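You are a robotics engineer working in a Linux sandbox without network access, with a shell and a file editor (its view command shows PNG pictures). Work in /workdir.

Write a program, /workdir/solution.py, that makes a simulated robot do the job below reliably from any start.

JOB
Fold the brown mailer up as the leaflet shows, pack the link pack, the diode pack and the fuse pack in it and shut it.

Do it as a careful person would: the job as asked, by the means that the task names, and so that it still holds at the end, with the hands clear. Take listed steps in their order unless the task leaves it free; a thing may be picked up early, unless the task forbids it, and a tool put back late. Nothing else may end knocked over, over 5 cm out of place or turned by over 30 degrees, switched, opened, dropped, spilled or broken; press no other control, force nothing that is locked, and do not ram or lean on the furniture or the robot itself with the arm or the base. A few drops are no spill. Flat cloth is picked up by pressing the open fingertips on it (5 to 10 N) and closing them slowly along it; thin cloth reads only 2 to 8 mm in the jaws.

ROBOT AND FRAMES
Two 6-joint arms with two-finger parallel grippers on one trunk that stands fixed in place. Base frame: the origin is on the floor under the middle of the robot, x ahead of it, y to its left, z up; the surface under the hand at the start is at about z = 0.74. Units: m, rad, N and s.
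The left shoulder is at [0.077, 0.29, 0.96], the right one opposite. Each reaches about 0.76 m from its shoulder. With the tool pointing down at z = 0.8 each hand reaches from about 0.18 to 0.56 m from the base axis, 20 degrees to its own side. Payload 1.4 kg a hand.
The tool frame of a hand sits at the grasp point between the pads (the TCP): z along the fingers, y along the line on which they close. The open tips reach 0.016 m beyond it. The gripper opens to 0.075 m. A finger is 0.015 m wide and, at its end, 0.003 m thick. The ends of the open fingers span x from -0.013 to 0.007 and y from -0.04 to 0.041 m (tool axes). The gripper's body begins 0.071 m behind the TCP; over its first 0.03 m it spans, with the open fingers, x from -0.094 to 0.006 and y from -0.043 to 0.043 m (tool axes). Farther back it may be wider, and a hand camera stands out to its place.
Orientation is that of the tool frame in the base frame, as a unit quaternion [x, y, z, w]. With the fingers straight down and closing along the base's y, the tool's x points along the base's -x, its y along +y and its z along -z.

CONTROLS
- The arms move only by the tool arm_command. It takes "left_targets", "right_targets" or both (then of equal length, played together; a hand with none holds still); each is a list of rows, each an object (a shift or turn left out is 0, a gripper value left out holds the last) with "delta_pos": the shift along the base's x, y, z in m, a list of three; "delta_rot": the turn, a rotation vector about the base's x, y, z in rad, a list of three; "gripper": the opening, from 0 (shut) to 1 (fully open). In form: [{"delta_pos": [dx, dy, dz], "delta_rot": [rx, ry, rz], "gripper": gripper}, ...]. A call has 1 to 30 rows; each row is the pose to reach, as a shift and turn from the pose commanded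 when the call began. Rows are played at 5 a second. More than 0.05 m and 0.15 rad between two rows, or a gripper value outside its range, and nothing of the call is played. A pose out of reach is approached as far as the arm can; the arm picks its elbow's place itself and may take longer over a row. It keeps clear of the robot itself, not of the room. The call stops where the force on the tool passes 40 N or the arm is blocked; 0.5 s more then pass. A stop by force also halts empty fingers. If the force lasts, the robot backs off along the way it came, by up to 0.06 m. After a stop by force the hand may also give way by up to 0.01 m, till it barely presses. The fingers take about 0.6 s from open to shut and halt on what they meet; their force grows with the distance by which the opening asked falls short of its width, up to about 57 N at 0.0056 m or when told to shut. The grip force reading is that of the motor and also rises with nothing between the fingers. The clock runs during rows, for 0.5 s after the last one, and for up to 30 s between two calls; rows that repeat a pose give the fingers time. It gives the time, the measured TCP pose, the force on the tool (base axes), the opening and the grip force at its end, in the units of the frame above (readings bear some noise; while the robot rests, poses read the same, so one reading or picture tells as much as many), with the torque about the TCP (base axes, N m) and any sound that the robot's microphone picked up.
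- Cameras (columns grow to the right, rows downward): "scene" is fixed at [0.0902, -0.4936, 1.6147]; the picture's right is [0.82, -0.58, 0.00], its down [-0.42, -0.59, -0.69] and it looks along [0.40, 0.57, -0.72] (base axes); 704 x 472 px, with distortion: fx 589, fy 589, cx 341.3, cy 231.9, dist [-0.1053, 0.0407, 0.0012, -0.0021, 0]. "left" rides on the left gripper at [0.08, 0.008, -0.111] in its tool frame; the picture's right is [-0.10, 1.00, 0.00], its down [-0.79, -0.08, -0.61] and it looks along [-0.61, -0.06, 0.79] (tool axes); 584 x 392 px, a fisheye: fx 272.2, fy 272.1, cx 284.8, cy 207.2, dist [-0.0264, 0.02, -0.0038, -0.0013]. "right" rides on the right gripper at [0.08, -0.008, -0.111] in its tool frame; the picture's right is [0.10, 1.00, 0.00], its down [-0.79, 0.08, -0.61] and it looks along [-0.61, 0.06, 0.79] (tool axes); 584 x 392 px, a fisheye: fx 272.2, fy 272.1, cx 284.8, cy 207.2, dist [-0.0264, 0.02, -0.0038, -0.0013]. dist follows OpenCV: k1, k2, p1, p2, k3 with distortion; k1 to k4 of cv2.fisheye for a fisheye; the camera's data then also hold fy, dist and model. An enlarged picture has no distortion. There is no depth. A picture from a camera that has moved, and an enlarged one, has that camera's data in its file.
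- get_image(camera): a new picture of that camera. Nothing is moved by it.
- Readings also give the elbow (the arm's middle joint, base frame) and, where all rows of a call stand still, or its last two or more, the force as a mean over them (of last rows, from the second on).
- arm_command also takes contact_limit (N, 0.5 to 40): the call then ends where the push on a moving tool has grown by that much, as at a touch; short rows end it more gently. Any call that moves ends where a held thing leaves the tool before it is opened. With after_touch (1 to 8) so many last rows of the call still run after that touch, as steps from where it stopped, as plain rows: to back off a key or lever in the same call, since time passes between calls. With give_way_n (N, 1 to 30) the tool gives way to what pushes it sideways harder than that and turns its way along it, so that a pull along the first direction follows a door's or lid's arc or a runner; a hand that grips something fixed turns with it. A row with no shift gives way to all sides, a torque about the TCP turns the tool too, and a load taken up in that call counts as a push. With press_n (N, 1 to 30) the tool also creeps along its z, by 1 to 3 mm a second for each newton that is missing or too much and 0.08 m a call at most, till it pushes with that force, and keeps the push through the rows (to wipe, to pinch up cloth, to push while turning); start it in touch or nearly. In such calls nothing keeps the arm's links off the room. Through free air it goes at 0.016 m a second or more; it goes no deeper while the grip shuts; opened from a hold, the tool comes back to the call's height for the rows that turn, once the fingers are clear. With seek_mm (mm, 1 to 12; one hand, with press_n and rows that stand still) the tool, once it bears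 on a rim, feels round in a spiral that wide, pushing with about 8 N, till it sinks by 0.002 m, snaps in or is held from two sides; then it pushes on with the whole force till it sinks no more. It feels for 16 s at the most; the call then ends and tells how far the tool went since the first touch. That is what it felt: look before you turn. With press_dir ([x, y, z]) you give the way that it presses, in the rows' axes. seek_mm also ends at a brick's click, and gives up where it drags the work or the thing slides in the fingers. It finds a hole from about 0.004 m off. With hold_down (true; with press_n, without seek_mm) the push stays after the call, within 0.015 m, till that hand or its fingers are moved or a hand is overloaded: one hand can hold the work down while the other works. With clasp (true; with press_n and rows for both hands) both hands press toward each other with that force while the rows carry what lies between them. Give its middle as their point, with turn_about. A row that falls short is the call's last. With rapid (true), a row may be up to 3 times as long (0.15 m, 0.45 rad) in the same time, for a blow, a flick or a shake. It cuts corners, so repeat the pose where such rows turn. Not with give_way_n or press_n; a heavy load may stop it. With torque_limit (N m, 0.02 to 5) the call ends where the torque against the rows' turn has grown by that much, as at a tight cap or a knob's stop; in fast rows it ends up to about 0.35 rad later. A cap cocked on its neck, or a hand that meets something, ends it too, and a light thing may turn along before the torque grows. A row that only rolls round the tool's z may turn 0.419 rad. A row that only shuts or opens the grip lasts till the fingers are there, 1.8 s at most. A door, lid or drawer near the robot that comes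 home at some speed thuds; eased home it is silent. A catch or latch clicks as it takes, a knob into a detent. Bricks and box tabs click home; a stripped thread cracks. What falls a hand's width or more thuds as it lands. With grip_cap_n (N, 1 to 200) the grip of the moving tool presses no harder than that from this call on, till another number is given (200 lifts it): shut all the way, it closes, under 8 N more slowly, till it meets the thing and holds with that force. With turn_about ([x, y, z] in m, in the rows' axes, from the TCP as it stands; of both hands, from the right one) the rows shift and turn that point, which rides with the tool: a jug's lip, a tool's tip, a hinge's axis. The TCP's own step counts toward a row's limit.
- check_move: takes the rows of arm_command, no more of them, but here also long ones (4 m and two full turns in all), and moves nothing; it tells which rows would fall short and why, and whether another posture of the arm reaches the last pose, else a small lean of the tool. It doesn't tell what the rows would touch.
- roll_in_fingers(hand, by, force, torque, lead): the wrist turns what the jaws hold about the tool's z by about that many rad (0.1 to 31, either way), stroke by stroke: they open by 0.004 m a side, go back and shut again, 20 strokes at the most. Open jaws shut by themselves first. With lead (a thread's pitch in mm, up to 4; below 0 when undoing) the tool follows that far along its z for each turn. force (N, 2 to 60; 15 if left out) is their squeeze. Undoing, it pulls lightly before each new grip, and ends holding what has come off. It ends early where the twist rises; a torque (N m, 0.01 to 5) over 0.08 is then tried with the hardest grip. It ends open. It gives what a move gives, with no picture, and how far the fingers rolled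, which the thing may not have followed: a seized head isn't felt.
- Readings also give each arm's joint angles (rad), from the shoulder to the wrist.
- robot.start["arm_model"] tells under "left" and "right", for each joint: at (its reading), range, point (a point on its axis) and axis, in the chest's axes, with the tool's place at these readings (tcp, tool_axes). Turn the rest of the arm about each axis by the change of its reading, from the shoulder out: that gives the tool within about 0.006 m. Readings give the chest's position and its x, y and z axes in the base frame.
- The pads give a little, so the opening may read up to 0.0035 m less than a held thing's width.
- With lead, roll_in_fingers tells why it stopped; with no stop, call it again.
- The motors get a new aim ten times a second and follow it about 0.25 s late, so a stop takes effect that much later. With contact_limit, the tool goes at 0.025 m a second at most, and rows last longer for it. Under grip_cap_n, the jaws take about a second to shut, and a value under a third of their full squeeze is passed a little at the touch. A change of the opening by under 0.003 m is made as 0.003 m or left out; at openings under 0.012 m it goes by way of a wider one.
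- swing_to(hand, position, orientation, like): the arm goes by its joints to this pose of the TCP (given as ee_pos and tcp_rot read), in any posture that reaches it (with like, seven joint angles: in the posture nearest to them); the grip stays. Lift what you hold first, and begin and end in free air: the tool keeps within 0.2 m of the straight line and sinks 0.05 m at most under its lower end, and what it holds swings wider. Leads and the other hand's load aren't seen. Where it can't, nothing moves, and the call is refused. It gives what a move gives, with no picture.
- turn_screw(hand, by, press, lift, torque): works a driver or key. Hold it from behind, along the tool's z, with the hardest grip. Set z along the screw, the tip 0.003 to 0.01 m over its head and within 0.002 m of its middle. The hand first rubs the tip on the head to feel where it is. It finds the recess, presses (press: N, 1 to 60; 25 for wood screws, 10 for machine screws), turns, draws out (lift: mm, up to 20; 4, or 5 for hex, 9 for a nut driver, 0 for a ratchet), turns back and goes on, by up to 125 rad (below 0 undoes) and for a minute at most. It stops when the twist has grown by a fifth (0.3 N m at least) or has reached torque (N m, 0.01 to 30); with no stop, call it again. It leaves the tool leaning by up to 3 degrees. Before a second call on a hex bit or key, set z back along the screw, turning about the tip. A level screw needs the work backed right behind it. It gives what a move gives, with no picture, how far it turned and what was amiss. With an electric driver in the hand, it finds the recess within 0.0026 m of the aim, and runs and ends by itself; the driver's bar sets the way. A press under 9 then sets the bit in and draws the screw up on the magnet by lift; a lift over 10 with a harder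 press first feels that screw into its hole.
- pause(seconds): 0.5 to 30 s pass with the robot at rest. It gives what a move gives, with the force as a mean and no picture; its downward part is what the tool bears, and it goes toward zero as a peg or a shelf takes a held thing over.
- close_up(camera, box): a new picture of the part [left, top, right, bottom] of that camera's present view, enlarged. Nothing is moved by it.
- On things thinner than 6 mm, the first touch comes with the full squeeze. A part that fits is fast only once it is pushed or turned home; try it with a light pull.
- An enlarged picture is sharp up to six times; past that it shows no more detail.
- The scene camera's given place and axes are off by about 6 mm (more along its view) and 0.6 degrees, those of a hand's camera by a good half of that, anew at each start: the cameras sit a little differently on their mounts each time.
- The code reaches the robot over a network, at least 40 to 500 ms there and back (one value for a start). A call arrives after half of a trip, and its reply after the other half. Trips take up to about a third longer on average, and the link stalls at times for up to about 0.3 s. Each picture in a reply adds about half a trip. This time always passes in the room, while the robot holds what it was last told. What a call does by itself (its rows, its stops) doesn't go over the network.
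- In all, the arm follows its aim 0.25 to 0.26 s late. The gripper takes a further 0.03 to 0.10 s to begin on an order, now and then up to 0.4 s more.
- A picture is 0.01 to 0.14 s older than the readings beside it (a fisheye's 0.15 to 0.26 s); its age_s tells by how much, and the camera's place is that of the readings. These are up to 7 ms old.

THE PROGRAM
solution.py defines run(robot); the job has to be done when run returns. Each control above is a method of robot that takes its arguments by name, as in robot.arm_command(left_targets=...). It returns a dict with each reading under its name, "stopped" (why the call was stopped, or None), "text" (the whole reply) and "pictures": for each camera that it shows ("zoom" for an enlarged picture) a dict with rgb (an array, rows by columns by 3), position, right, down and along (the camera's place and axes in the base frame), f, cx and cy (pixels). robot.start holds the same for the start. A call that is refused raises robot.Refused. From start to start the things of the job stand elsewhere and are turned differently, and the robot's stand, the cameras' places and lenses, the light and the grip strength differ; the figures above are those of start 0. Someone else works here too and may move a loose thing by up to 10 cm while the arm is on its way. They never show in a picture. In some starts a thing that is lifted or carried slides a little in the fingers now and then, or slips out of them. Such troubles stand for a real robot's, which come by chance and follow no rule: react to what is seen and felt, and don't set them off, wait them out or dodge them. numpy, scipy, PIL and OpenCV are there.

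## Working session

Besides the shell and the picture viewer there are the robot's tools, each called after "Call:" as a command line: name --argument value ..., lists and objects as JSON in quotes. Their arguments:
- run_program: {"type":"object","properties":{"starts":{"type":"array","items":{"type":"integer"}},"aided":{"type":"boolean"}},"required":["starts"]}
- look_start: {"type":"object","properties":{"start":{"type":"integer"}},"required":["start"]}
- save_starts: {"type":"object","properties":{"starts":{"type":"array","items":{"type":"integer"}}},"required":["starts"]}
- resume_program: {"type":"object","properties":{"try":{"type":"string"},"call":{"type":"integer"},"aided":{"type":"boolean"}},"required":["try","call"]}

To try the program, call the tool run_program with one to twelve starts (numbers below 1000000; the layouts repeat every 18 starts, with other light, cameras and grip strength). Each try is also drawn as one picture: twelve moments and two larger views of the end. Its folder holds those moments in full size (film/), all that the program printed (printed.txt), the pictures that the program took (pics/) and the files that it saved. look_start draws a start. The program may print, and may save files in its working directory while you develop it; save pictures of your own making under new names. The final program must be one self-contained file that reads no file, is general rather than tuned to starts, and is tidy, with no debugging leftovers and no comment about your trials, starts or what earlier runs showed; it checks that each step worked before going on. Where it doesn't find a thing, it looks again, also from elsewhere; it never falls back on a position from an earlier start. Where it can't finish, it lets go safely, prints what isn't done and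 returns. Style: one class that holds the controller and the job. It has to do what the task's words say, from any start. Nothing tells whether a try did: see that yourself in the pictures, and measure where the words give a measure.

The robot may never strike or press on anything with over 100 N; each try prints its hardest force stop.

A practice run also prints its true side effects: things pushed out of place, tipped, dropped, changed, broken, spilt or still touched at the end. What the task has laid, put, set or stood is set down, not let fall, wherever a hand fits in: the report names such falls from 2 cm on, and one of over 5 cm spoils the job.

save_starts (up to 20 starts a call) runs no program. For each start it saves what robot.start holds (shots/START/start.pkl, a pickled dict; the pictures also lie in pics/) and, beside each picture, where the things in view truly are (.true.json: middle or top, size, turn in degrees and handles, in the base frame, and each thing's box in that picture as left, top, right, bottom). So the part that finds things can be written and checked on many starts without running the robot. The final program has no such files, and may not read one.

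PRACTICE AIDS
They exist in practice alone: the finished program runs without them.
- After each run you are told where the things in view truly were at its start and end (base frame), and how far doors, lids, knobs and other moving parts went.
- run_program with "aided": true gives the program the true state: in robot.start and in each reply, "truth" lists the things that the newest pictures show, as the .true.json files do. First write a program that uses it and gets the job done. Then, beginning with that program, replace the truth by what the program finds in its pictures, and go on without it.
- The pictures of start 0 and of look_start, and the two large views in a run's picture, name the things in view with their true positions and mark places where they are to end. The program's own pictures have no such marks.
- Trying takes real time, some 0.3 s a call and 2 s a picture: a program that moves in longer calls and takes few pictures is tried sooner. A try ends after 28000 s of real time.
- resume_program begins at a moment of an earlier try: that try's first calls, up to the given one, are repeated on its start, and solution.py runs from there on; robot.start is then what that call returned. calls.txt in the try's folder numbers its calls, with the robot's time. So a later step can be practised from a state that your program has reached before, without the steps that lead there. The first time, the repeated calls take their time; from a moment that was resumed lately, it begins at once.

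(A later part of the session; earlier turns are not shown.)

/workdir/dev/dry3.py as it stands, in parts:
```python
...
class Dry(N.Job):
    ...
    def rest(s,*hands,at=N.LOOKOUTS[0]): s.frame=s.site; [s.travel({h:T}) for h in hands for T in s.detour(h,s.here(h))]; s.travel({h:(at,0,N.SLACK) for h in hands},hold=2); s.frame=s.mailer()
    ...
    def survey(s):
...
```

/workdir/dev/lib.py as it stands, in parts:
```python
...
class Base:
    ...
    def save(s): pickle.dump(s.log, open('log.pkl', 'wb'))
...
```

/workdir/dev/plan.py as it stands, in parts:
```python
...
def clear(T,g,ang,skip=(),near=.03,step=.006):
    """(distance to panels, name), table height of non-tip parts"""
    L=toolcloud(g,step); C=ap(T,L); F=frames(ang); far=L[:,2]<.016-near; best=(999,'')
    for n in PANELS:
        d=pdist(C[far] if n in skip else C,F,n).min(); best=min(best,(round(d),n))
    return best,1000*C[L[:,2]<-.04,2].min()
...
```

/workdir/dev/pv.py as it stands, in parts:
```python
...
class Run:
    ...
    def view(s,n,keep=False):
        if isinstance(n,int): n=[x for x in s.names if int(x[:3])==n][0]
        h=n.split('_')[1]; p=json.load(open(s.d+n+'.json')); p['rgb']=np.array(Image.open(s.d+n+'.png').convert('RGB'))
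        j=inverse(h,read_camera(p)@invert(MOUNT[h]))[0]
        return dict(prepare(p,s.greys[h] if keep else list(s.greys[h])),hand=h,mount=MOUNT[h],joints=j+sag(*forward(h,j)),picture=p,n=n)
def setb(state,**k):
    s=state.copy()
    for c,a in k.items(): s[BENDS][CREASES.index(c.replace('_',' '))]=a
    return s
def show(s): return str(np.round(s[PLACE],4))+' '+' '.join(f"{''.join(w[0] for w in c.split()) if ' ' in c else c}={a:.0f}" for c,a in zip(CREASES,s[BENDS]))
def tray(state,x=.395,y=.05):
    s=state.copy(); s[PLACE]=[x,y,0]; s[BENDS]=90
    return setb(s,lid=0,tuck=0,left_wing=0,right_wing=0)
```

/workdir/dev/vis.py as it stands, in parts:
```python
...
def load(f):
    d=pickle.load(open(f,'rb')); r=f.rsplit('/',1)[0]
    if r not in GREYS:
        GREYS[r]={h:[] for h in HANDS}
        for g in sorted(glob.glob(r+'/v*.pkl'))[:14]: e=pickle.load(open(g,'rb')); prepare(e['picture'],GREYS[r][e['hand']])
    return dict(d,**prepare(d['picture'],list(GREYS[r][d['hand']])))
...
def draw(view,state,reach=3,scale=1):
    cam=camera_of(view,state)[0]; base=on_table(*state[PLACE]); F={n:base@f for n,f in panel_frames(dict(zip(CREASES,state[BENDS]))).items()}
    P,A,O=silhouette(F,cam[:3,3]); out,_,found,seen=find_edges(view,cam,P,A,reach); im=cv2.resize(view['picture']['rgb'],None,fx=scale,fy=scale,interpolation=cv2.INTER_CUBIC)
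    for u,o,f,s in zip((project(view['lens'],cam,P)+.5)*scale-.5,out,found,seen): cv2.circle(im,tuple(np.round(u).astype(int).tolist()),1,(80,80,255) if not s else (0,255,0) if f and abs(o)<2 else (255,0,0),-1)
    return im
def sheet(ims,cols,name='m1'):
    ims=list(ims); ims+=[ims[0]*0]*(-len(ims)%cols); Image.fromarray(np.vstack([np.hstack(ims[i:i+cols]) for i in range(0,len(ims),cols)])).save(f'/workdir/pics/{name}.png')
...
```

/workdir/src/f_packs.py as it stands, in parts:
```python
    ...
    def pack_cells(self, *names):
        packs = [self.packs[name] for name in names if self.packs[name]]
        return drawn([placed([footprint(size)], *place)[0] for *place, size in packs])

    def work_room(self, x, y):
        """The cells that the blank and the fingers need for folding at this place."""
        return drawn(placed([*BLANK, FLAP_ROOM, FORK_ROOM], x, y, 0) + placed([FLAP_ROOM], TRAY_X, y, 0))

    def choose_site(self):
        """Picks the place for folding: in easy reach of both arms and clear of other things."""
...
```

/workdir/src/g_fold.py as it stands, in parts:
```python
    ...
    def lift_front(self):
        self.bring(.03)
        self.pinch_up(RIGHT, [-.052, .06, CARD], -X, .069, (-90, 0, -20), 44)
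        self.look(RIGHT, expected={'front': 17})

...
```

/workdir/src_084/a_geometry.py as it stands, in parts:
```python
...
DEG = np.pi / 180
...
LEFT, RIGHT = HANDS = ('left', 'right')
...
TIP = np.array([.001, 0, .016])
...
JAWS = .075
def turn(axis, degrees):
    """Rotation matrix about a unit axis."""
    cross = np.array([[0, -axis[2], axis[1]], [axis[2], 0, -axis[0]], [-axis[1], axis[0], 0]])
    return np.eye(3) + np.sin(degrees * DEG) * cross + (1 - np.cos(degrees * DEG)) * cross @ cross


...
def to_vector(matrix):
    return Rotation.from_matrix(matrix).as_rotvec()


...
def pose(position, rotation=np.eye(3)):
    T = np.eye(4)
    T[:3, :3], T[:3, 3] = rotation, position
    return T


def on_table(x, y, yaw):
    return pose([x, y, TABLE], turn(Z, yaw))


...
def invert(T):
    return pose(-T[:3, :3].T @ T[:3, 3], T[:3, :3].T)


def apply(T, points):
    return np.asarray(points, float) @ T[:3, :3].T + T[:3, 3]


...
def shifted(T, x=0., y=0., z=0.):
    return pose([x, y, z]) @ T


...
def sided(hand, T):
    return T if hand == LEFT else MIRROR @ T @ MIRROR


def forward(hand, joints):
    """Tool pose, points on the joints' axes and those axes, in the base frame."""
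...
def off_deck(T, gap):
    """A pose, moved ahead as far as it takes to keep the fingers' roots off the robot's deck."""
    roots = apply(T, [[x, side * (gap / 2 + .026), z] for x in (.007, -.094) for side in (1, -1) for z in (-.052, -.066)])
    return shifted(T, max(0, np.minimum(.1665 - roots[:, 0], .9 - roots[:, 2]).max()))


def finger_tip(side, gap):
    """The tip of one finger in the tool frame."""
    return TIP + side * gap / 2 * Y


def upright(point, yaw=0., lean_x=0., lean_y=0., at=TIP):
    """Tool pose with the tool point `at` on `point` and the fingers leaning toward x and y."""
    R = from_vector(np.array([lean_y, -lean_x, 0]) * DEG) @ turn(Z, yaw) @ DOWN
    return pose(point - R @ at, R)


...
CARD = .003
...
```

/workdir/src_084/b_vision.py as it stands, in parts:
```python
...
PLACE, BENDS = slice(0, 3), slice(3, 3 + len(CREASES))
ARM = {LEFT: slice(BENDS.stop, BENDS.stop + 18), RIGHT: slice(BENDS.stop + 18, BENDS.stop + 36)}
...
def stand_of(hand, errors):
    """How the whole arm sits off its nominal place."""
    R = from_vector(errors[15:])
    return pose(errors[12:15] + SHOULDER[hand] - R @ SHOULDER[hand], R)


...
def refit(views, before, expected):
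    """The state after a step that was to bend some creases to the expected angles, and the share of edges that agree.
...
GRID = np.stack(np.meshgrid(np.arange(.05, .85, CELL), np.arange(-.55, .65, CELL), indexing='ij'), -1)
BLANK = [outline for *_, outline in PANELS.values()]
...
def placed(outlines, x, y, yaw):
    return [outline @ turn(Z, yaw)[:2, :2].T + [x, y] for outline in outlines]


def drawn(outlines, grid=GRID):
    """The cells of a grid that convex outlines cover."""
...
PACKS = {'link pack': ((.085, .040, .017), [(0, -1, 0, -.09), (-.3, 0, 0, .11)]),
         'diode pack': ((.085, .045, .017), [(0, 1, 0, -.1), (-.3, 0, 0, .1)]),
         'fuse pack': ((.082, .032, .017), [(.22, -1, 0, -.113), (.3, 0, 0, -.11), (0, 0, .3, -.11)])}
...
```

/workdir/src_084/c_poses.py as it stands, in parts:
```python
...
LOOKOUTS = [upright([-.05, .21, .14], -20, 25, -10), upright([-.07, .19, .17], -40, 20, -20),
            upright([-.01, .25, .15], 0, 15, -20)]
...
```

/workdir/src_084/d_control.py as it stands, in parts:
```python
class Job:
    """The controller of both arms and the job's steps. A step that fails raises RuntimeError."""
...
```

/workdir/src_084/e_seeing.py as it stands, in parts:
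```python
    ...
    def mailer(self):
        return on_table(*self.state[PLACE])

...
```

View /workdir/pics/m1.png

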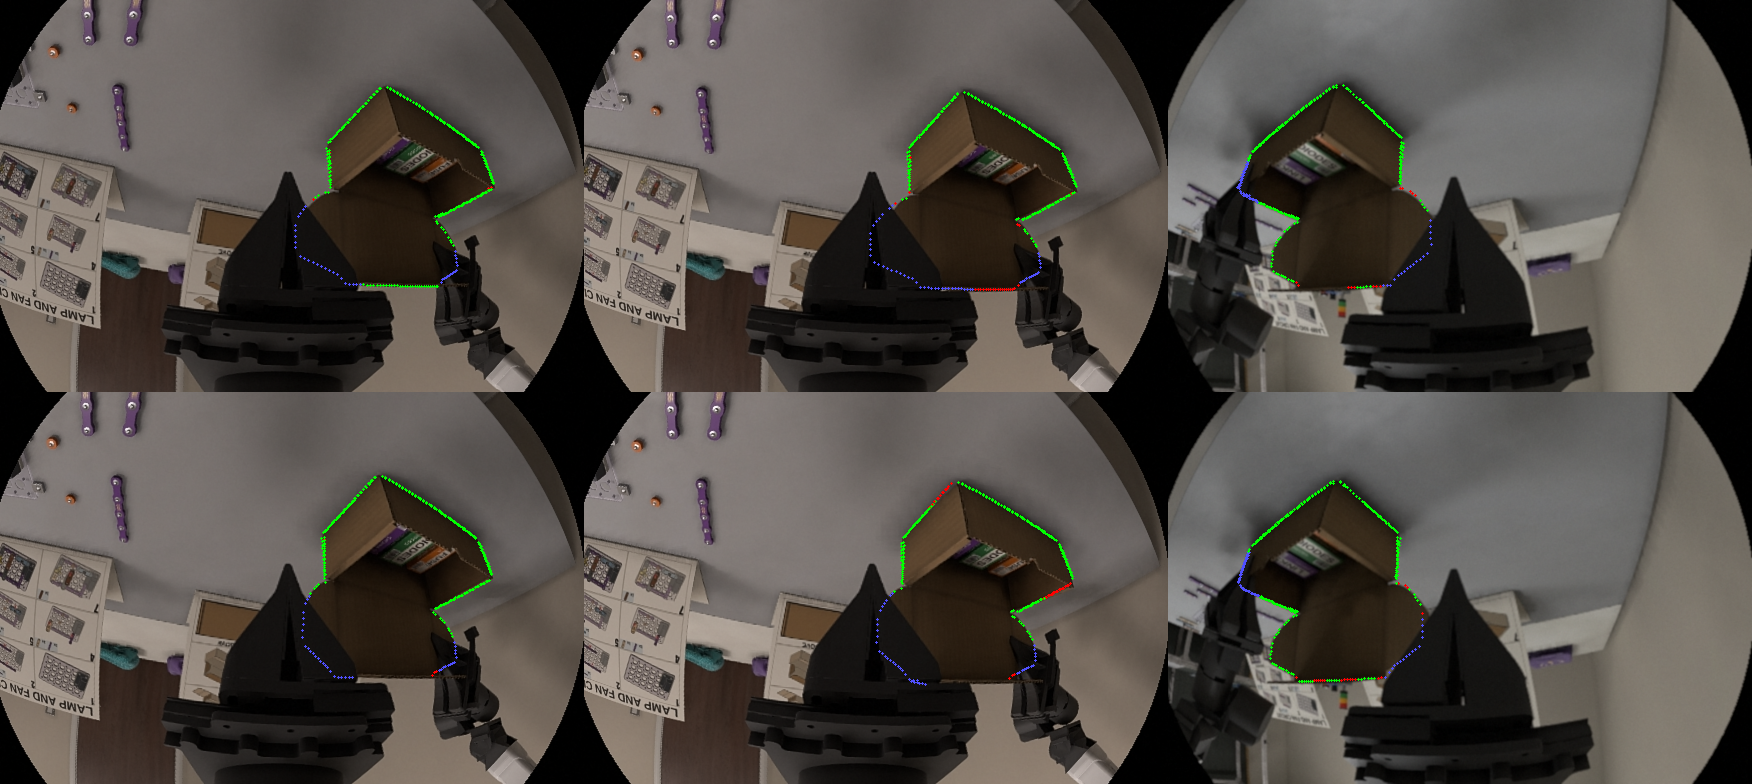

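```bash
cd /workdir; cat > /tmp/t1.py <<'EOF'
exec(open('/workdir/dev/pv.py').read())
R=Run('084_start147')
s=setb(tray(R.state,.39,.04),tuck=80,left_wing=88,right_wing=80); ims=[]
for ns,e in (((455,),{}),((457,),{}),((472,473),{'lid':97}),((482,483),{'lid':97}),((493,494),{'lid':97}),((503,504),{'lid':97})):
    vs=[R.view(n) for n in ns]; t=time.time(); s,a=refit(vs,s,e); print(ns,round(a,2),show(s),round(time.time()-t,1))
    if len(ns)>1 and ns[0]<500: ims+=[draw(v,s) for v in vs]
sheet(ims,2)
EOF
python3 /tmp/t1.py
```

```text
(455,) 0.91 [ 0.3669  0.0087 -5.3583] front=89 back=85 lid=7 tuck=74 lfe=84 lbe=82 lo=94 lt=75 li=85 lw=90 rfe=88 rbe=94 ro=91 rt=97 ri=90 rw=78 1.4
(457,) 0.89 [ 0.3666  0.0104 -4.9265] front=89 back=85 lid=6 tuck=74 lfe=83 lbe=82 lo=93 lt=73 li=86 lw=88 rfe=88 rbe=93 ro=91 rt=97 ri=90 rw=78 4.6
(472, 473) 0.91 [ 0.3566  0.015  -1.1163] front=89 back=93 lid=3 tuck=71 lfe=80 lbe=82 lo=92 lt=72 li=86 lw=90 rfe=88 rbe=93 ro=91 rt=97 ri=90 rw=78 0.6
(482, 483) 0.88 [ 0.3591  0.0689 -7.1139] front=88 back=94 lid=6 tuck=86 lfe=79 lbe=82 lo=91 lt=75 li=74 lw=96 rfe=78 rbe=85 ro=90 rt=98 ri=90 rw=79 9.3
(493, 494) 0.9 [  0.3729   0.1345 -13.1143] front=88 back=90 lid=12 tuck=85 lfe=80 lbe=82 lo=91 lt=75 li=74 lw=95 rfe=77 rbe=83 ro=91 rt=99 ri=90 rw=79 0.6
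(503, 504) 0.92 [  0.3878   0.1867 -18.8011] front=90 back=90 lid=9 tuck=83 lfe=79 lbe=79 lo=88 lt=76 li=74 lw=95 rfe=76 rbe=81 ro=93 rt=99 ri=91 rw=78 0.5
```

View /workdir/pics/m1.png

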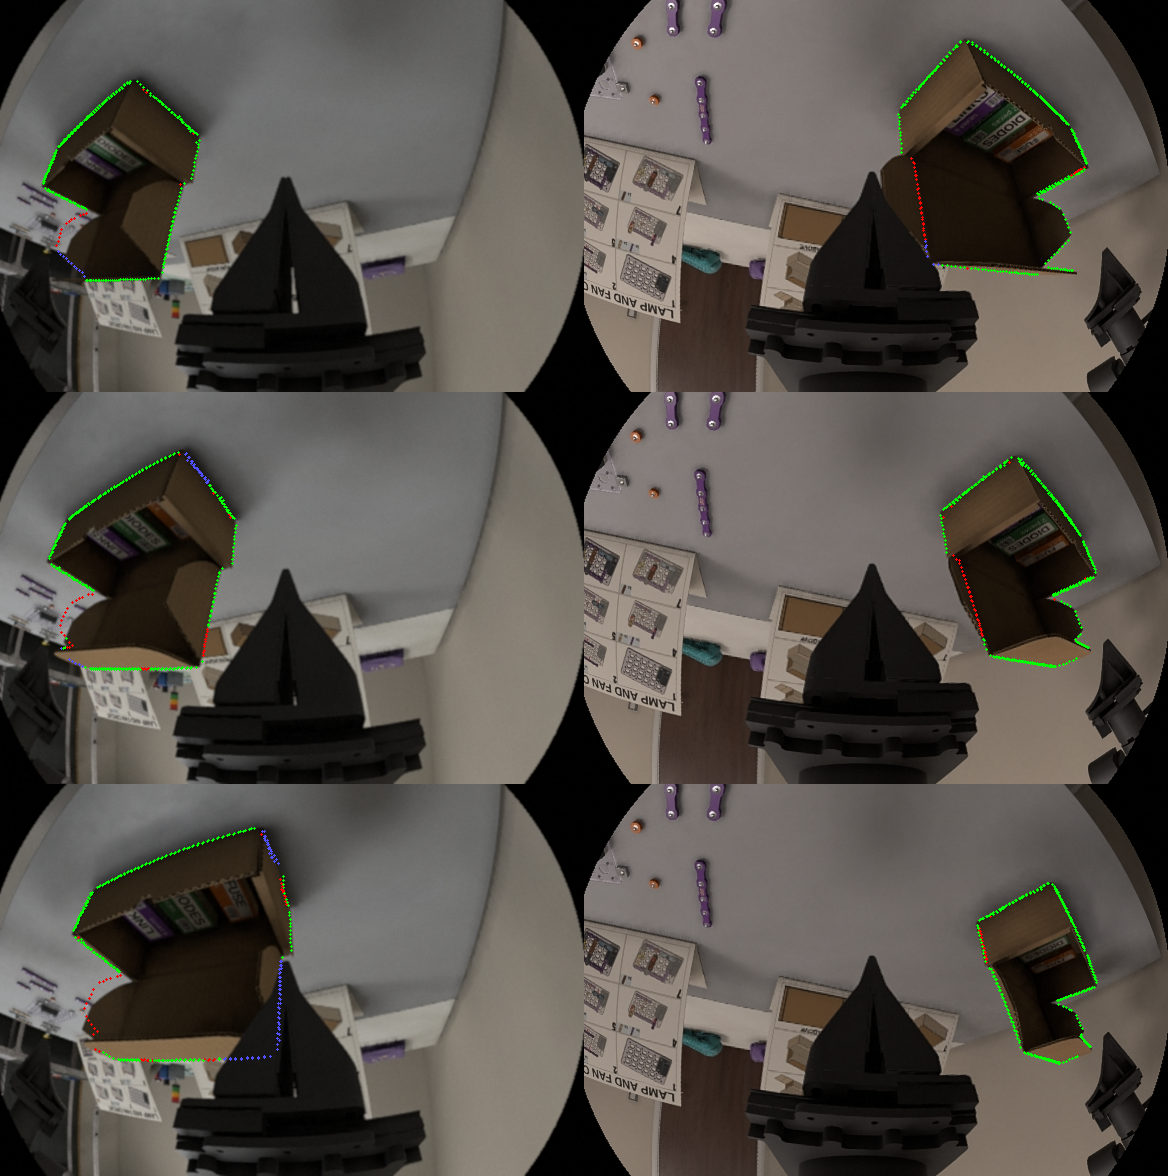

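```bash
cd /workdir; cat > /tmp/t2.py <<'EOF'
exec(open('/workdir/dev/pv.py').read()); exec(open('/workdir/src/c_poses.py').read())
for X0 in (.35,.345,.34,.335,.33,.325):
    toe=np.array([-.052,.06,CARD]); outward=-X; turned=(-90,0,-20)
    side=-np.sign(upright(toe,*turned)[:3,1]@outward)
    def rolled(angle,gap=JAWS):
        R=turn(np.cross(outward,Z),angle); return pose(toe-R@toe,R)@upright(toe,*turned,finger_tip(side,gap+.002))
    F=on_table(X0,.09,0); out=[]
    for a,z in ((4,.04),(4,.008),(4,0),(-2.5,0),(-5.5,0),(5,0),(20,0)):
        T=F@sided(RIGHT,shifted(rolled(a),z=z)); out.append(round(1000*(off_deck(T,JAWS)[0,3]-T[0,3]),1))
    print(X0,out)
R=Run('084_start149'); print(R.state[PLACE],R.state[ARM[RIGHT]]); print(R.names[14:])
s=R.state.copy()
EOF
python3 /tmp/t2.py; f() { python3 dev/lg.py $1 $2 $3 | sed -e 's/\[[a-z]*([-0-9,]*)[-0-9,]*\] *//g' | cut -c1-200; }; for r in runs/082_* runs/083_*; do echo -n "$(basename $r) "; f $(basename $r) 4 4 | grep LOC | tail -1 | awk '{printf "%s %s %s ", $3,$4,$5}'; f $(basename $r) 5 5 | grep -E "pinch_up" | sed -e 's/f\[[^ ]*//; s/[0-9]* [a-z_]* R//; s/box([-0-9,]*)[-0-9]*//; s/tilt[0-9]*//; s/lid=[-0-9]*//; s/  */ /g' | sed -n '3,7p' | tr '\n' '|'; echo; done
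```

```text
0.35 [np.float64(0.0), np.float64(0.0), np.float64(0.0), np.float64(0.0), np.float64(0.0), np.float64(0.0), np.float64(0.0)]
0.345 [np.float64(0.0), np.float64(0.0), np.float64(0.0), np.float64(0.0), np.float64(0.0), np.float64(0.0), np.float64(0.0)]
0.34 [np.float64(0.0), np.float64(0.0), np.float64(0.0), np.float64(0.0), np.float64(0.0), np.float64(0.0), np.float64(0.0)]
0.335 [np.float64(0.0), np.float64(0.0), np.float64(0.0), np.float64(0.0), np.float64(0.0), np.float64(0.0), np.float64(0.0)]
0.33 [np.float64(0.0), np.float64(0.0), np.float64(0.0), np.float64(0.0), np.float64(0.5), np.float64(0.0), np.float64(0.0)]
0.325 [np.float64(0.0), np.float64(0.0), np.float64(0.0), np.float64(0.2), np.float64(5.5), np.float64(0.0), np.float64(0.0)]
[  0.3395   0.1625 -29.8107] [ 0.0024 -0.0085 -0.     -0.0307  0.0285 -0.0075  0.0004  0.0014 -0.0011 -0.0016  0.0028  0.0019 -0.0055  0.     -0.0028 -0.0051 -0.0068  0.    ]
['028_right', '032_right', '036_left', '040_right', '047_right', '051_left', '052_right', '065_left', '066_right', '069_left', '070_right', '081_left', '082_right', '085_left', '086_right', '097_left', '098_right', '111_left', '125_right', '140_right', '154_right', '168_right', '182_right']
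082_start108 [ 0.361 0.063 (-93,62,5)e(-3,2,-1)g74|(-92,62,2)e(1,0,1)g75|(-89,63,0)e(-1,2,-1)g65 |(-88,63,4)e(0,2,-2)g65 front=8|(-77,63,23)e(2,2,-3)g60 front=48|
082_start114 [0.344 0.09 2.361] (-93,62,4)e(-3,2,-2)g74|(-92,64,1)e(1,2,-0)g74|(-92,64,-1)e(-3,2,-3)g64|(-90,64,3)e(-1,2,-3)g64 front=7|(-77,65,20)e(2,3,-6)g61 front=46|
082_start115 [0.38 0.091 1.332] (-94,61,4)e(-4,1,-1)g74|(-94,62,0)e(-1,1,-1)g75|(-90,63,-1)e(-1,2,-3)g64 |(-89,63,3)e(0,2,-3)g64 front=7|(-77,63,21)e(2,2,-5)g60 front=47|
082_start116 [0.348 0.039 2.04 (-94,62,5)e(-3,2,-1)g74|(-93,63,3)e(1,2,2)g74|(-93,65,1)e(-4,4,-0)g63 |(-92,64,4)e(-3,3,-2)g63 front=6|(-80,65,21)e(-1,4,-4)g61 front=45|
082_start118 [0.382 0.053 3.423] (-95,61,5)e(-4,1,-1)g74|(-93,63,3)e(1,2,1)g74|(-94,65,0)e(-4,4,-2)g61 |(-93,65,4)e(-3,4,-2)g61 front=6|(-80,65,22)e(-1,4,-3)g60 front=45|
082_start119 [ 0.376 0.047 (-93,62,4)e(-2,2,-1)g74|(-93,62,1)e(-1,-0,-0)g74|(-89,64,-1)e(-1,3,-3)g63 |(-89,64,3)e(-0,2,-3)g60 front=7|(-76,64,22)e(1,2,-3)g60 front=46|
082_start120 [0.377 0.063 2.603] (-93,62,7)e(-3,2,2)g74|(-92,64,4)e(1,2,3)g74|(-92,65,3)e(-3,3,1)g62 |(-91,64,6)e(-2,2,1)g60 front=7|(-78,62,25)e(-1,-0,0)g60 front=46|
082_start121 [ 0.381 0.055 (-94,61,4)e(-4,1,-1)g74|(-94,63,3)e(-1,2,1)g74|(-95,64,0)e(-5,3,-1)g61 |(-93,64,3)e(-4,4,-3)g61 front=6|(-79,65,22)e(-1,4,-3)g60 front=45|
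082_start122 [0.386 0.05 1.746] (-92,61,5)e(-2,1,-1)g74|(-91,63,2)e(1,2,1)g74|(-92,64,1)e(-3,3,-1)g63 |(-91,64,5)e(-3,3,-1)g63 front=7|(-79,63,23)e(-2,2,-2)g60 front=46|
082_start123 [0.341 0.074 3.36 (-92,63,6)e(-2,3,-0)g74|(-92,65,4)e(0,2,2)g74|(-92,66,2)e(-4,3,1)g61 |(-91,65,5)e(-3,3,-1)g61 front=6|(-79,64,24)e(-2,2,-1)g60 front=46|
082_start124 [ 0.372 0.056 (-92,62,6)e(-2,2,0)g74|(-93,63,4)e(-1,0,2)g74|(-93,64,2)e(-5,2,0)g61 |(-92,64,5)e(-4,1,-1)g61 front=6|(-79,64,23)e(-2,2,-2)g61 front=46|
082_start125 [ 0.372 0.056 (-91,62,6)e(-0,2,0)g74|(-91,63,3)e(0,1,2)g74 |(-90,64,2)e(-2,2,1)g67 |(-89,64,5)e(-1,2,-1)g63 front=6|(-78,63,25)e(-2,1,-1)g60 front=46|
083_start127 [0.336 0.047 0.877] (-92,60,5)e(-2,0,-1)g74|(-92,62,3)e(1,1,2)g74|(-91,64,1)e(-2,4,0)g65 |(-91,62,4)e(-3,2,-2)g64 front=6|(-79,64,22)e(-1,4,-4)g60 front=46|
083_start128 [ 0.368 0.091 (-93,62,5)e(-3,2,-0)g74|(-93,63,1)e(0,0,0)g75|(-90,64,-0)e(-1,2,-2)g64 |(-90,63,4)e(-1,1,-2)g63 front=8|(-78,63,23)e(0,0,-2)g60 front=48|
083_start129 [0.37 0.053 2.035] (-94,62,6)e(-3,2,0)g74|(-93,64,3)e(1,2,2)g74|(-93,65,2)e(-4,3,0)g61 |(-93,65,5)e(-3,3,-1)g60 front=6|(-80,64,24)e(-2,2,-1)g60 front=46|
083_start130 [ 0.356 0.047 (-93,62,5)e(-2,2,-1)g74|(-93,64,3)e(0,2,2)g74|(-92,65,1)e(-3,4,-1)g63 |(-91,65,4)e(-2,4,-2)g62 front=6|(-79,64,23)e(-1,2,-2)g60 front=46|
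083_start131 [ 0.336 0.093 (-89,67,6)e(1,7,0)g74|(-89,69,3)e(1,2,1)g74|(-87,71,2)e(0,3,1)g68|(-89,70,5)e(-2,2,-1)g67 front=6|(-57,71,3)e(19,4,-24)g0.6 front=10|
083_start132 [0.341 0.091 1.336] (-93,62,4)e(-3,2,-1)g74|(-92,64,1)e(2,2,-1)g74|(-91,64,-1)e(-2,3,-3)g63 |(-89,65,2)e(-0,3,-4)g63 front=6|(-77,65,20)e(2,4,-6)g60 front=45|
083_start133 [0.379 0.09 0.527] (-94,63,4)e(-4,3,-2)g74|(-93,66,1)e(1,4,-1)g75|(-91,68,-1)e(-2,5,-3)g63 |(-90,67,3)e(-0,5,-3)g63 front=7|(-77,68,21)e(2,5,-5)g60 front=47|
083_start135 [0.37 0.051 1.831] (-92,61,6)e(-2,1,-0)g74|(-92,63,3)e(0,2,2)g74|(-93,64,1)e(-5,3,-0)g63 |(-92,63,5)e(-3,2,-1)g60 front=6|(-78,64,23)e(-2,3,-1)g60 front=46|
083_start136 [0.381 0.054 3.249] (-94,62,5)e(-4,2,-1)g74|(-94,65,2)e(-0,3,1)g74|(-94,65,0)e(-4,3,-1)g62 |(-92,65,4)e(-3,3,-2)g60 front=6|(-79,65,22)e(-1,3,-3)g60 front=46|
083_start138 [0.377 0.066 2.801] (-94,60,6)e(-4,0,0)g74|(-92,62,4)e(2,2,2)g74|(-93,64,2)e(-3,4,0)g62 |(-91,63,6)e(-2,3,-0)g62 front=6|(-79,61,24)e(0,1,-2)g60 front=45|
083_start139 [ 0.376 0.054 (-96,63,4)e(-5,3,-2)g74|(-95,64,2)e(-1,2,1)g74|(-96,65,0)e(-6,3,-1)g61 |(-93,66,4)e(-3,3,-2)g60 front=6|(-80,67,21)e(0,4,-4)g60 front=45|
083_start143 [ 0.377 0.054 (-92,62,6)e(-1,2,-0)g74|(-92,64,3)e(-0,2,2)g74|(-91,65,2)e(-3,3,0)g62 |(-90,64,5)e(-2,3,-1)g62 front=6|(-79,64,24)e(-2,2,-2)g60 front=46|
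```

```bash
cd /workdir; cat > /tmp/t2.py <<'EOF'
exec(open('/workdir/dev/pv.py').read()); exec(open('/workdir/src/c_poses.py').read())
R=Run('084_start149'); s=R.state.copy(); site=on_table(.34,.09,0)
ims=[]
for n in R.names[14:]:
    v=R.view(n); h=v['hand']; e=s[ARM[h]]
    T=sided(h,invert(site)@stand_of(h,e)@forward(h,v['joints']+e[:6])[0])
    d=apply(T,TIP)-apply(LOOKOUTS[0],TIP); txt=''
    if int(n[:3])>=51:
        if int(n[:3]) in (65,81,97): s[PLACE]=[.34,.09,0]
        ex={'left inner':20} if n[:3]=='111' else {'right inner':20} if n[:3]=='125' else {'front':17} if int(n[:3])>125 else {}
        s,a=refit([v],s,ex); txt=f'{a:.2f} {np.round(s[PLACE],4)} front={s[3]:.1f}'
    print(n,np.round(1000*d,1),np.round(to_vector(T[:3,:3]@LOOKOUTS[0][:3,:3].T)/DEG,1),txt)
EOF
python3 /tmp/t2.py; python3 dev/lg.py 083_start131 1 4 all | sed -e 's/\[[a-z]*([-0-9,]*)[-0-9,]*\] *//g' | cut -c1-170 | grep -E "rest|TEXT|slide|drag" | head -40
```

```text
028_right [289.1  72.4 -54.1] [2.6 6.4 8.2] 
032_right [277.3  76.2 -76.4] [3.3 9.  5.2] 
036_left [46.9 32.6  7.5] [ 2.4 22.7 29.8] 
040_right [107.8  80.2 -56.1] [ 6.1 15.8  3.8] 
047_right [123.1 109.4 -61.6] [ 5.7 16.5  0.2] 
051_left [115.4 -19.8 -69.1] [ 5.2 22.  19.9] 0.99 [  0.34     0.1621 -29.8593] front=0.3
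052_right [ -22.  -164.1  -71.7] [ 5.3 22.  19.5] 0.99 [  0.3363   0.1648 -29.4782] front=0.7
065_left [0.  1.7 3.9] [ 0.5 -0.   0. ] 1.00 [  0.3264   0.1206 -15.4715] front=-0.2
066_right [-0.7  1.4  3. ] [ 0.4 -0.5  0.1] 0.99 [  0.3245   0.1225 -15.131 ] front=-0.5
069_left [155.6 -69.8 -70.8] [ 5.  22.9 19.7] 0.99 [  0.326    0.1203 -15.2735] front=-0.5
070_right [ 83.7 -84.4 -61.7] [ 5.2 21.2 20.6] 1.00 [  0.3259   0.1223 -15.3857] front=-0.5
081_left [1.  1.1 4.5] [-0.  -0.2  0.1] 0.99 [ 0.336   0.0984 -3.5514] front=-0.6
082_right [1.2 2.6 3.4] [-0.2 -0.3  0.2] 1.00 [ 0.3336  0.0991 -3.3336] front=-0.9
085_left [ 51.8 -66.  -69.8] [ 5.2 23.  19.6] 0.99 [ 0.3358  0.0972 -3.5372] front=-0.8
086_right [ 34.8 -80.2 -62. ] [ 4.9 21.4 20.1] 0.99 [ 0.3329  0.1006 -3.2239] front=0.5
097_left [4.3 1.4 6.2] [ 0.2 -1.   0.1] 1.00 [ 0.3379  0.0921 -1.4144] front=-0.0
098_right [-2.2  1.4  3. ] [-0.  -0.4 -0.1] 1.00 [ 0.336   0.0925 -1.1963] front=-1.1
111_left [1.3 1.8 3.7] [ 0.  -0.3 -0. ] 0.97 [ 0.3376  0.0912 -1.2883] front=-0.2
125_right [-2.   0.8  4.5] [ 0.  -0.2 -0.3] 1.00 [ 0.3347  0.0882 -1.3162] front=-0.4
140_right [-2.4  0.   2.5] [-0.2  0.  -0.3] 1.00 [ 0.3329  0.0864 -1.3366] front=0.7
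154_right [-1.7  3.1  2.5] [ 0.1 -0.4 -0.2] 1.00 [ 0.3312  0.084  -1.2093] front=0.7
168_right [0.3 0.5 1. ] [0.2 0.  0.1] 1.00 [ 0.3324  0.0814 -0.6394] front=0.8
182_right [1.5 0.5 2.7] [ 0.3 -0.2  0.2] 1.00 [ 0.3307  0.0786 -0.368 ] front=2.5
slide diode pack [ 0.577 -0.188 27.   ] right [ 0.008 -0.008]
24 drag R(575,195,14)e(-3,7,-3)g0.0f[-1,-1,6]
25 drag R(584,199,16)e(-2,3,-1)g0.0f[-10,1,3] 
26 drag R(583,199,15)e(-1,-2,-2)g0.0f[9,-3,0]
27 drag R(585,204,15)e(1,-1,-2)g0.0f[11,-4,1] 
28 drag R(585,204,76)e(0,0,0)g0.0f[-2,0,-4]
30 rest R(-49,210,145)e(1,-0,5)g0.0f[4,-2,1]
slide link pack [ 0.398 -0.199 24.   ] right [ 0.016 -0.024]
33 drag R(395,206,15)e(-2,5,-2)g0.0f[2,-1,8]
34 drag R(411,224,15)e(-2,-1,-2)g0.0f[-6,-1,4] 
35 drag R(412,230,15)e(-2,-2,-2)g0.0f[6,-2,-2] 
36 drag R(412,231,15)e(-1,-1,-2)g0.0f[5,-3,-1]
37 drag R(412,230,77)e(-0,-0,2)g0.0f[-1,-1,-3]
39 rest R(-48,206,146)e(2,-4,6)g0.0f[5,-2,2]
TEXT 43 None ["right hand out of reach, approached as far as the arm can: row 8 (row 8: the arm would meet the robot's body; sho
43 drag L(404,280,2)e(-4,1,-1)g0.0f[0,-2,8] R(271,-45,2)e(-3,1,-1)g0.0f[2,0,6] box(1,-1)-0
44 drag L(331,226,3)e(-9,1,-0)g0.0f[4,0,-2] R(342,50,3)e(2,5,-0)g0.0f[4,-5,-2] box(17,-51)19
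45 drag L(330,226,2)e(-15,1,-1)g0.0f[-3,1,6] R(341,50,3)e(5,9,-0)g0.0f[5,-2,-2]
46 drag L(331,226,2)e(-20,1,-1)g0.0f[-5,-1,7] R(340,49,3)e(9,12,0)g0.0f[4,-1,0]
47 drag L(337,223,71)e(6,-3,9)g0.0f[0,1,-2] R(347,43,79)e(7,-6,16)g0.0f[0,0,-3]
48 rest L(-44,208,150)e(6,-2,10)g0.0f[2,-1,2] R(-43,200,161)e(7,-10,21)g0.0f[4,-2,2] box(-10,21)-11
49 rest L(-50,213,144)e(-0,3,4)g0.0f[4,2,1]
50 rest R(-55,207,136)e(-5,-3,-4)g0.0f[0,0,3]
51 rest R(-48,212,141)e(2,2,1)g0.0f[2,1,3]
57 drag L(436,232,1)e(-6,4,-2)g0.0f[2,0,11] R(393,42,0)e(0,5,-3)g0.0f[4,-2,11]
58 drag L(430,228,2)e(2,3,-1)g0.0f[7,0,6] R(416,47,0)e(-12,2,-3)g0.0f[-11,3,7] box(7,-10)5
59 drag L(424,227,2)e(4,2,-1)g0.0f[7,1,5] R(429,49,0)e(-11,1,-3)g0.0f[-10,2,8] box(10,-17)9
60 drag L(423,229,2)e(5,2,-1)g0.0f[8,-1,5] R(430,48,1)e(-9,-1,-2)g0.0f[4,-6,4]
61 drag L(422,231,64)e(-1,2,2)g0.0f[0,1,-2] R(429,50,66)e(-1,1,5)g0.0f[0,0,-3]
62 rest L(-50,212,143)e(-0,2,3)g0.0f[4,-1,2] R(-46,211,148)e(4,1,8)g0.0f[4,-2,1] box(-3,4)-2
73 rest L(-50,213,145)e(0,3,5)g42f[4,-1,2]
83 rest R(-46,213,149)e(4,3,9)g39f[4,-3,0]
84 rest R(-55,208,135)e(-5,-2,-5)g8.0f[2,0,3]
85 rest R(-49,212,144)e(1,2,4)g0.0f[1,0,3]
```

```bash
cd /workdir; cat dev/dry3.py | head -80
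```

```text
"""dry3.py LAYOUT [x y [trayx]] : dry run of src/*.py with stubbed vision"""
import glob,pickle
exec(open('/workdir/dev/dry2.py').read().split("\nif __name__")[0])
ns={}; exec(''.join(open(f).read() for f in sorted(glob.glob('/workdir/src/*.py'))),ns); N=type('N',(),{k:staticmethod(v) if callable(v) and not isinstance(v,type) else v for k,v in ns.items() if not k.startswith('__')})
import os; ELSEWHERE=os.environ.get('ELSE')
class Dry(N.Job):
    def __init__(s,f,place=None): s.f=f; s.aims=[]; s.opening={h:1 for h in HANDS}; s.fixed=place; s.rec=[]; s.fakegap=None; N.Job.__init__(s,f)
    def servo_pose(s,h,q,w): s.aims.append((h,q)); s.rec.append((s.f.step,h,q,w)); return N.Job.servo_pose(s,h,q,w)
    def play(s,rows,options):
        A=[]; it=iter(s.aims)
        for row in rows:
            for h,(T,g) in row.items():
                if g is not None: s.opening[h]=min(1,g/.075)
                a=next(it,None)
                if a: A.append((*a,s.opening[h]))
        s.aims=[]; fr=s.frame; s.frame=s.mailer(); quick=len(A)>0 and getattr(s,'intravel',False)
        s.f.look(s,A[::2]+A[1::2][-1:] if len(rows[0])==1 else A,{c:s.bend(c) for c in N.CREASES} if quick else None); s.frame=fr
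        N.Job.play(s,rows,options); s.clicked=True
    def travel(s,*a,**k): s.intravel=True; N.Job.travel(s,*a,**k); s.intravel=False
    def gap(s,h): return s.fakegap or (.064 if s.f.step.startswith('lift') else .009 if s.f.step.endswith('side') and h!=s.holder else .002)
    def is_held(s): return True
    def rest(s,*hands,at=N.LOOKOUTS[0]): s.frame=s.site; [s.travel({h:T}) for h in hands for T in s.detour(h,s.here(h))]; s.travel({h:(at,0,N.SLACK) for h in hands},hold=2); s.frame=s.mailer()
    def view(s,h): return None
    def locate(s,views,expected,enough=0):
        for c,a in expected.items(): s.state[N.BENDS][N.CREASES.index(c)]=a[0] if isinstance(a,tuple) else a
        s.frame=s.mailer(); s.nloc=getattr(s,'nloc',0)+1
        return not(ELSEWHERE and s.nloc%3 and sys._getframe(1).f_code.co_name=='look')
    def recover(s,e): raise
    def survey(s):
        T={t['name']:t for t in s.f.truth}; m=T['brown mailer']; s.state[N.PLACE]=[*m['centre'][:2],m['yaw']+90]
        for x,y,z,*t in N.SURVEY: N.Job.travel(s,{h:(N.upright([x,y,z],*t),0) for h in HANDS})
        s.true={n:[*T[n]['centre'][:2],T[n]['yaw'],N.PACKS[n][0]] for n in N.PACKS}; s.packs=dict(s.true); ns['find_pack']=lambda v,st,n,*a:s.true[n]
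        G=N.GRID; y0=m['centre'][1]; s.obstacles=((G[...,0]<.2)|(G[...,1]>y0+.39)|((G[...,0]>max(.63,m['centre'][0]+.305))&(abs(G[...,1]-y0)<.2))|((G[...,1]<y0-.345)&(G[...,0]>.27)&(G[...,0]<.56)&(G[...,1]>y0-.36))|((G[...,1]<y0-.42)&(G[...,0]>.62))).astype(np.float32)
        s.walls=N.grown(cv2.erode(s.obstacles*(G[...,0]>.25),np.ones((11,11))),.06)
        if s.fixed:
            s.state[N.PLACE]=[*s.fixed[:2],0]; s.frame=s.site=s.mailer(); s.walls*=0
            for n,p in zip(N.PACKS,((.45,-.25),(.4,-.27),(.45,.33))): s.packs[n]=s.true[n]=[*p,0,N.PACKS[n][0]]
    def clear_site(s):
        if not s.fixed: N.Job.clear_site(s); print('  site',s.site[:2,3].round(3))
    def slide(s,name,hand,press,shift):
        print('  slide',name,np.round(s.true[name][:3],2),np.round(shift,3),hand,'lean',round(np.degrees(np.arccos(-press[2,2])))); N.Job.slide(s,name,hand,press,shift)
        s.packs[name]=s.true[name]=[s.true[name][0]+shift[0],s.true[name][1]+shift[1],*s.true[name][2:]]
    def carry(s,hand,name,T):
        s.fakegap=s.packs[name][3][1]; N.Job.carry(s,hand,name,T); s.fakegap=None; s.packs[name]=s.true[name]=[*ap(s.mailer(),[.007,N.SLOTS[name],0])[:2],0,N.PACKS[name][0]]
    def withdraw(s,h): raise
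    def wait(s,t):
        if t==1: raise
        N.Job.wait(s,t)
def dry(n,place=None,quiet=False,only=None):
    f=Fake2(n,quiet); j=Dry(f,place)
    if place and len(place)>2: ns['TRAY_X']=place[2]
    for name,goal,step,*a in j.steps():
        f.step=name
        if only and not only(name,j): continue
        try: step(*a)
        except (RuntimeError,TypeError) as e: f.say('ERROR '+str(e),0)
    return f,j
if __name__=='__main__':
    f,j=dry(int(sys.argv[1]),[float(a) for a in sys.argv[2:]]); print('t',round(f.t),'calls',f.calls); pickle.dump(j.rec,open('/tmp/rec.pkl','wb'))
```

```bash
cd /workdir; cat > /tmp/t3.py <<'EOF'
import sys; sys.argv=['x']
exec(open('/workdir/dev/pv.py').read()); R=Run('084_start149'); st149=R.state.copy()
sts={'149':st149}
for r in ('083_start131','083_start132','083_start127','082_start114','082_start123'): sts[r]=pickle.load(open(f'/workdir/runs/{r}/survey.pkl','rb'))['state']
src=open('/workdir/dev/dry3.py').read().split("if __name__")[0]; G={'__name__':'m','sys':sys}; exec(src,G); N=G['N']; ns=G['ns']
od=ns['off_deck']; rec=[]
def spy(T,g):
    U=od(T,g); rec.append((1000*(U[0,3]-T[0,3]),T[:3,3].copy())); return U
ns['off_deck']=spy
for name,place in (('149',(.335,.088)),('149',(.331,.084)),('083_start131',(.336,.093)),('083_start132',(.341,.091)),('083_start127',(.336,.047)),('082_start114',(.344,.09)),('082_start123',(.341,.074)),('149',(.345,.088))):
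    f=G['Fake2'](5,True); j=G['Dry'](f,place); j.state=sts[name].copy(); j.state[N.PLACE]=[*place,-1]; j.frame=j.site=j.mailer(); f.step='lift the front wall'
    j.rest('right'); rec.clear(); marks=[]
    mv=j.move
    def move(*a,**k): mv(*a,**k); marks.append(len(rec))
    j.move=move; j.lift_front()
    print(name,place,[round(max([r[0] for r in rec[a:b]]),1) for a,b in zip([0]+marks,marks)][:8], np.round(rec[marks[4]-1][1],3), np.round(sts[name][ARM[RIGHT]][:6],3),np.round(sts[name][ARM[RIGHT]][12:15],4))
EOF
python3 /tmp/t3.py
```

```text
Traceback (most recent call last):
  File "/tmp/t3.py", line 5, in <module>
    src=open('/workdir/dev/dry3.py').read().split("if __name__")[0]; G={'__name__':'m','sys':sys}; exec(src,G); N=G['N']; ns=G['ns']
                                                                                                   ~~~~^^^^^^^
  File "<string>", line 3
    exec(open('/workdir/dev/dry2.py').read().split("\n
                                                   ^
SyntaxError: unterminated string literal (detected at line 3)
```

```bash
cd /workdir; sed -i 's/split("if __name__")\[0\]; G/rsplit("if __name__",1)[0]; G/' /tmp/t3.py; python3 /tmp/t3.py
```

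```text
149 (0.335, 0.088) [np.float64(0.0), np.float64(0.0), np.float64(2.9), np.float64(12.1), np.float64(22.5), np.float64(18.2), np.float64(0.0), np.float64(0.0)] [ 0.202 -0.056  0.722] [ 0.002 -0.009 -0.    -0.031  0.028 -0.007] [-0.0055  0.     -0.0028]
149 (0.331, 0.084) [np.float64(0.0), np.float64(0.0), np.float64(6.7), np.float64(14.8), np.float64(25.1), np.float64(20.9), np.float64(0.0), np.float64(0.0)] [ 0.199 -0.059  0.723] [ 0.002 -0.009 -0.    -0.031  0.028 -0.007] [-0.0055  0.     -0.0028]
083_start131 (0.336, 0.093) [np.float64(0.0), np.float64(0.0), np.float64(2.4), np.float64(11.7), np.float64(22.1), np.float64(17.8), np.float64(0.0), np.float64(0.0)] [ 0.202 -0.052  0.72 ] [ 0.    -0.008 -0.003 -0.03   0.03  -0.014] [-0.0063 -0.0009 -0.0022]
083_start132 (0.341, 0.091) [np.float64(0.0), np.float64(0.0), np.float64(2.3), np.float64(11.4), np.float64(21.9), np.float64(16.7), np.float64(0.0), np.float64(0.0)] [ 0.207 -0.038  0.725] [ 0.    -0.005  0.008  0.039  0.002 -0.018] [ 0.0098 -0.0006 -0.0031]
083_start127 (0.336, 0.047) [np.float64(0.0), np.float64(0.0), np.float64(1.5), np.float64(11.1), np.float64(22.2), np.float64(17.7), np.float64(0.0), np.float64(0.0)] [ 0.206 -0.079  0.728] [ 0.006 -0.002 -0.004  0.044 -0.001 -0.05 ] [ 0.0032  0.0006 -0.0017]
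082_start114 (0.344, 0.09) [np.float64(0.0), np.float64(0.0), np.float64(0.0), np.float64(8.2), np.float64(18.9), np.float64(13.8), np.float64(0.0), np.float64(0.0)] [ 0.21  -0.039  0.724] [ 0.    -0.005  0.008  0.038  0.002 -0.026] [ 0.0087 -0.0013 -0.0029]
082_start123 (0.341, 0.074) [np.float64(0.0), np.float64(0.0), np.float64(0.0), np.float64(7.3), np.float64(18.0), np.float64(14.1), np.float64(0.0), np.float64(0.0)] [ 0.205 -0.073  0.721] [ 0.004 -0.002 -0.006 -0.052  0.021 -0.008] [-0.0078 -0.0014 -0.0003]
149 (0.345, 0.088) [np.float64(0.0), np.float64(0.0), np.float64(0.0), np.float64(3.4), np.float64(14.2), np.float64(10.0), np.float64(0.0), np.float64(0.0)] [ 0.21  -0.056  0.721] [ 0.002 -0.009 -0.    -0.031  0.028 -0.007] [-0.0055  0.     -0.0028]
```

```bash
cd /workdir; cat > /tmp/t4.py <<'EOF'
import pickle,glob,numpy as np
ns={}; exec(''.join(open(f).read() for f in sorted(glob.glob('/workdir/src/*.py'))),ns); globals().update(ns)
from PIL import Image
ims=[]
for r in ('083_start131','083_start132','083_start127','082_start123','083_start130','082_start116'):
    d=pickle.load(open(f'/workdir/runs/{r}/survey.pkl','rb')); j=Job.__new__(Job); j.__dict__.update(d); j.choose_site(); x,y=j.site[:2,3]
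    ob=j.obstacles*(GRID[...,0]>.25)
    print(r,round(x,3),round(y,3),[ (round(X0,3),int((ob*drawn(placed(BLANK,X0,y,0))).sum()),int((ob*j.work_room(X0,y)).sum())) for X0 in (.34,.345,.35,.355,.36,.37)])
    im=np.dstack([j.obstacles*255,j.work_room(x,y)*120,j.pack_cells(*PACKS)*255]).astype(np.uint8)[::-1,::-1]
    ims.append(cv2.resize(im,None,fx=2,fy=2,interpolation=cv2.INTER_NEAREST))
Image.fromarray(np.vstack([np.hstack(ims[:3]),np.hstack(ims[3:])])).save('/workdir/pics/m1.png')
EOF
python3 /tmp/t4.py; grep -h "leaflet" -r runs/083_start131/printed.txt | head -2; python3 - <<'EOF'
import pickle,glob
for r in ('083_start131','083_start132','083_start127','082_start123'):
    d=pickle.load(open(f'/workdir/runs/{r}/v014.pkl','rb'))
    print(r,[(n,t['centre'],t.get('size')) for n,t in d['truth'].items() if 'leaf' in n or 'card' in n or 'sheet' in n], [round(x,3) for x in d['truth']['brown mailer']['centre']])
EOF
```

```text
083_start131 0.34 0.09 [(0.34, 1, 1), (0.345, 20, 20), (0.35, 55, 55), (0.355, 98, 98), (0.36, 177, 177), (0.37, 274, 274)]
083_start132 0.34 0.09 [(0.34, 0, 0), (0.345, 0, 0), (0.35, 0, 0), (0.355, 0, 0), (0.36, 0, 0), (0.37, 0, 0)]
083_start127 0.34 0.05 [(0.34, 54, 54), (0.345, 94, 94), (0.35, 141, 141), (0.355, 186, 207), (0.36, 267, 361), (0.37, 364, 536)]
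082_start123 0.34 0.085 [(0.34, 0, 0), (0.345, 2, 2), (0.35, 24, 24), (0.355, 52, 52), (0.36, 126, 126), (0.37, 222, 222)]
083_start130 0.352 0.05 [(0.34, 0, 0), (0.345, 0, 0), (0.35, 0, 0), (0.355, 1, 1), (0.36, 66, 66), (0.37, 157, 157)]
082_start116 0.352 0.045 [(0.34, 0, 0), (0.345, 0, 0), (0.35, 0, 0), (0.355, 0, 0), (0.36, 57, 57), (0.37, 147, 147)]
083_start131 [] [0.335, 0.168, 0.741]
083_start132 [] [0.436, 0.152, 0.741]
083_start127 [] [0.272, -0.003, 0.741]
082_start123 [] [0.333, 0.048, 0.741]
```

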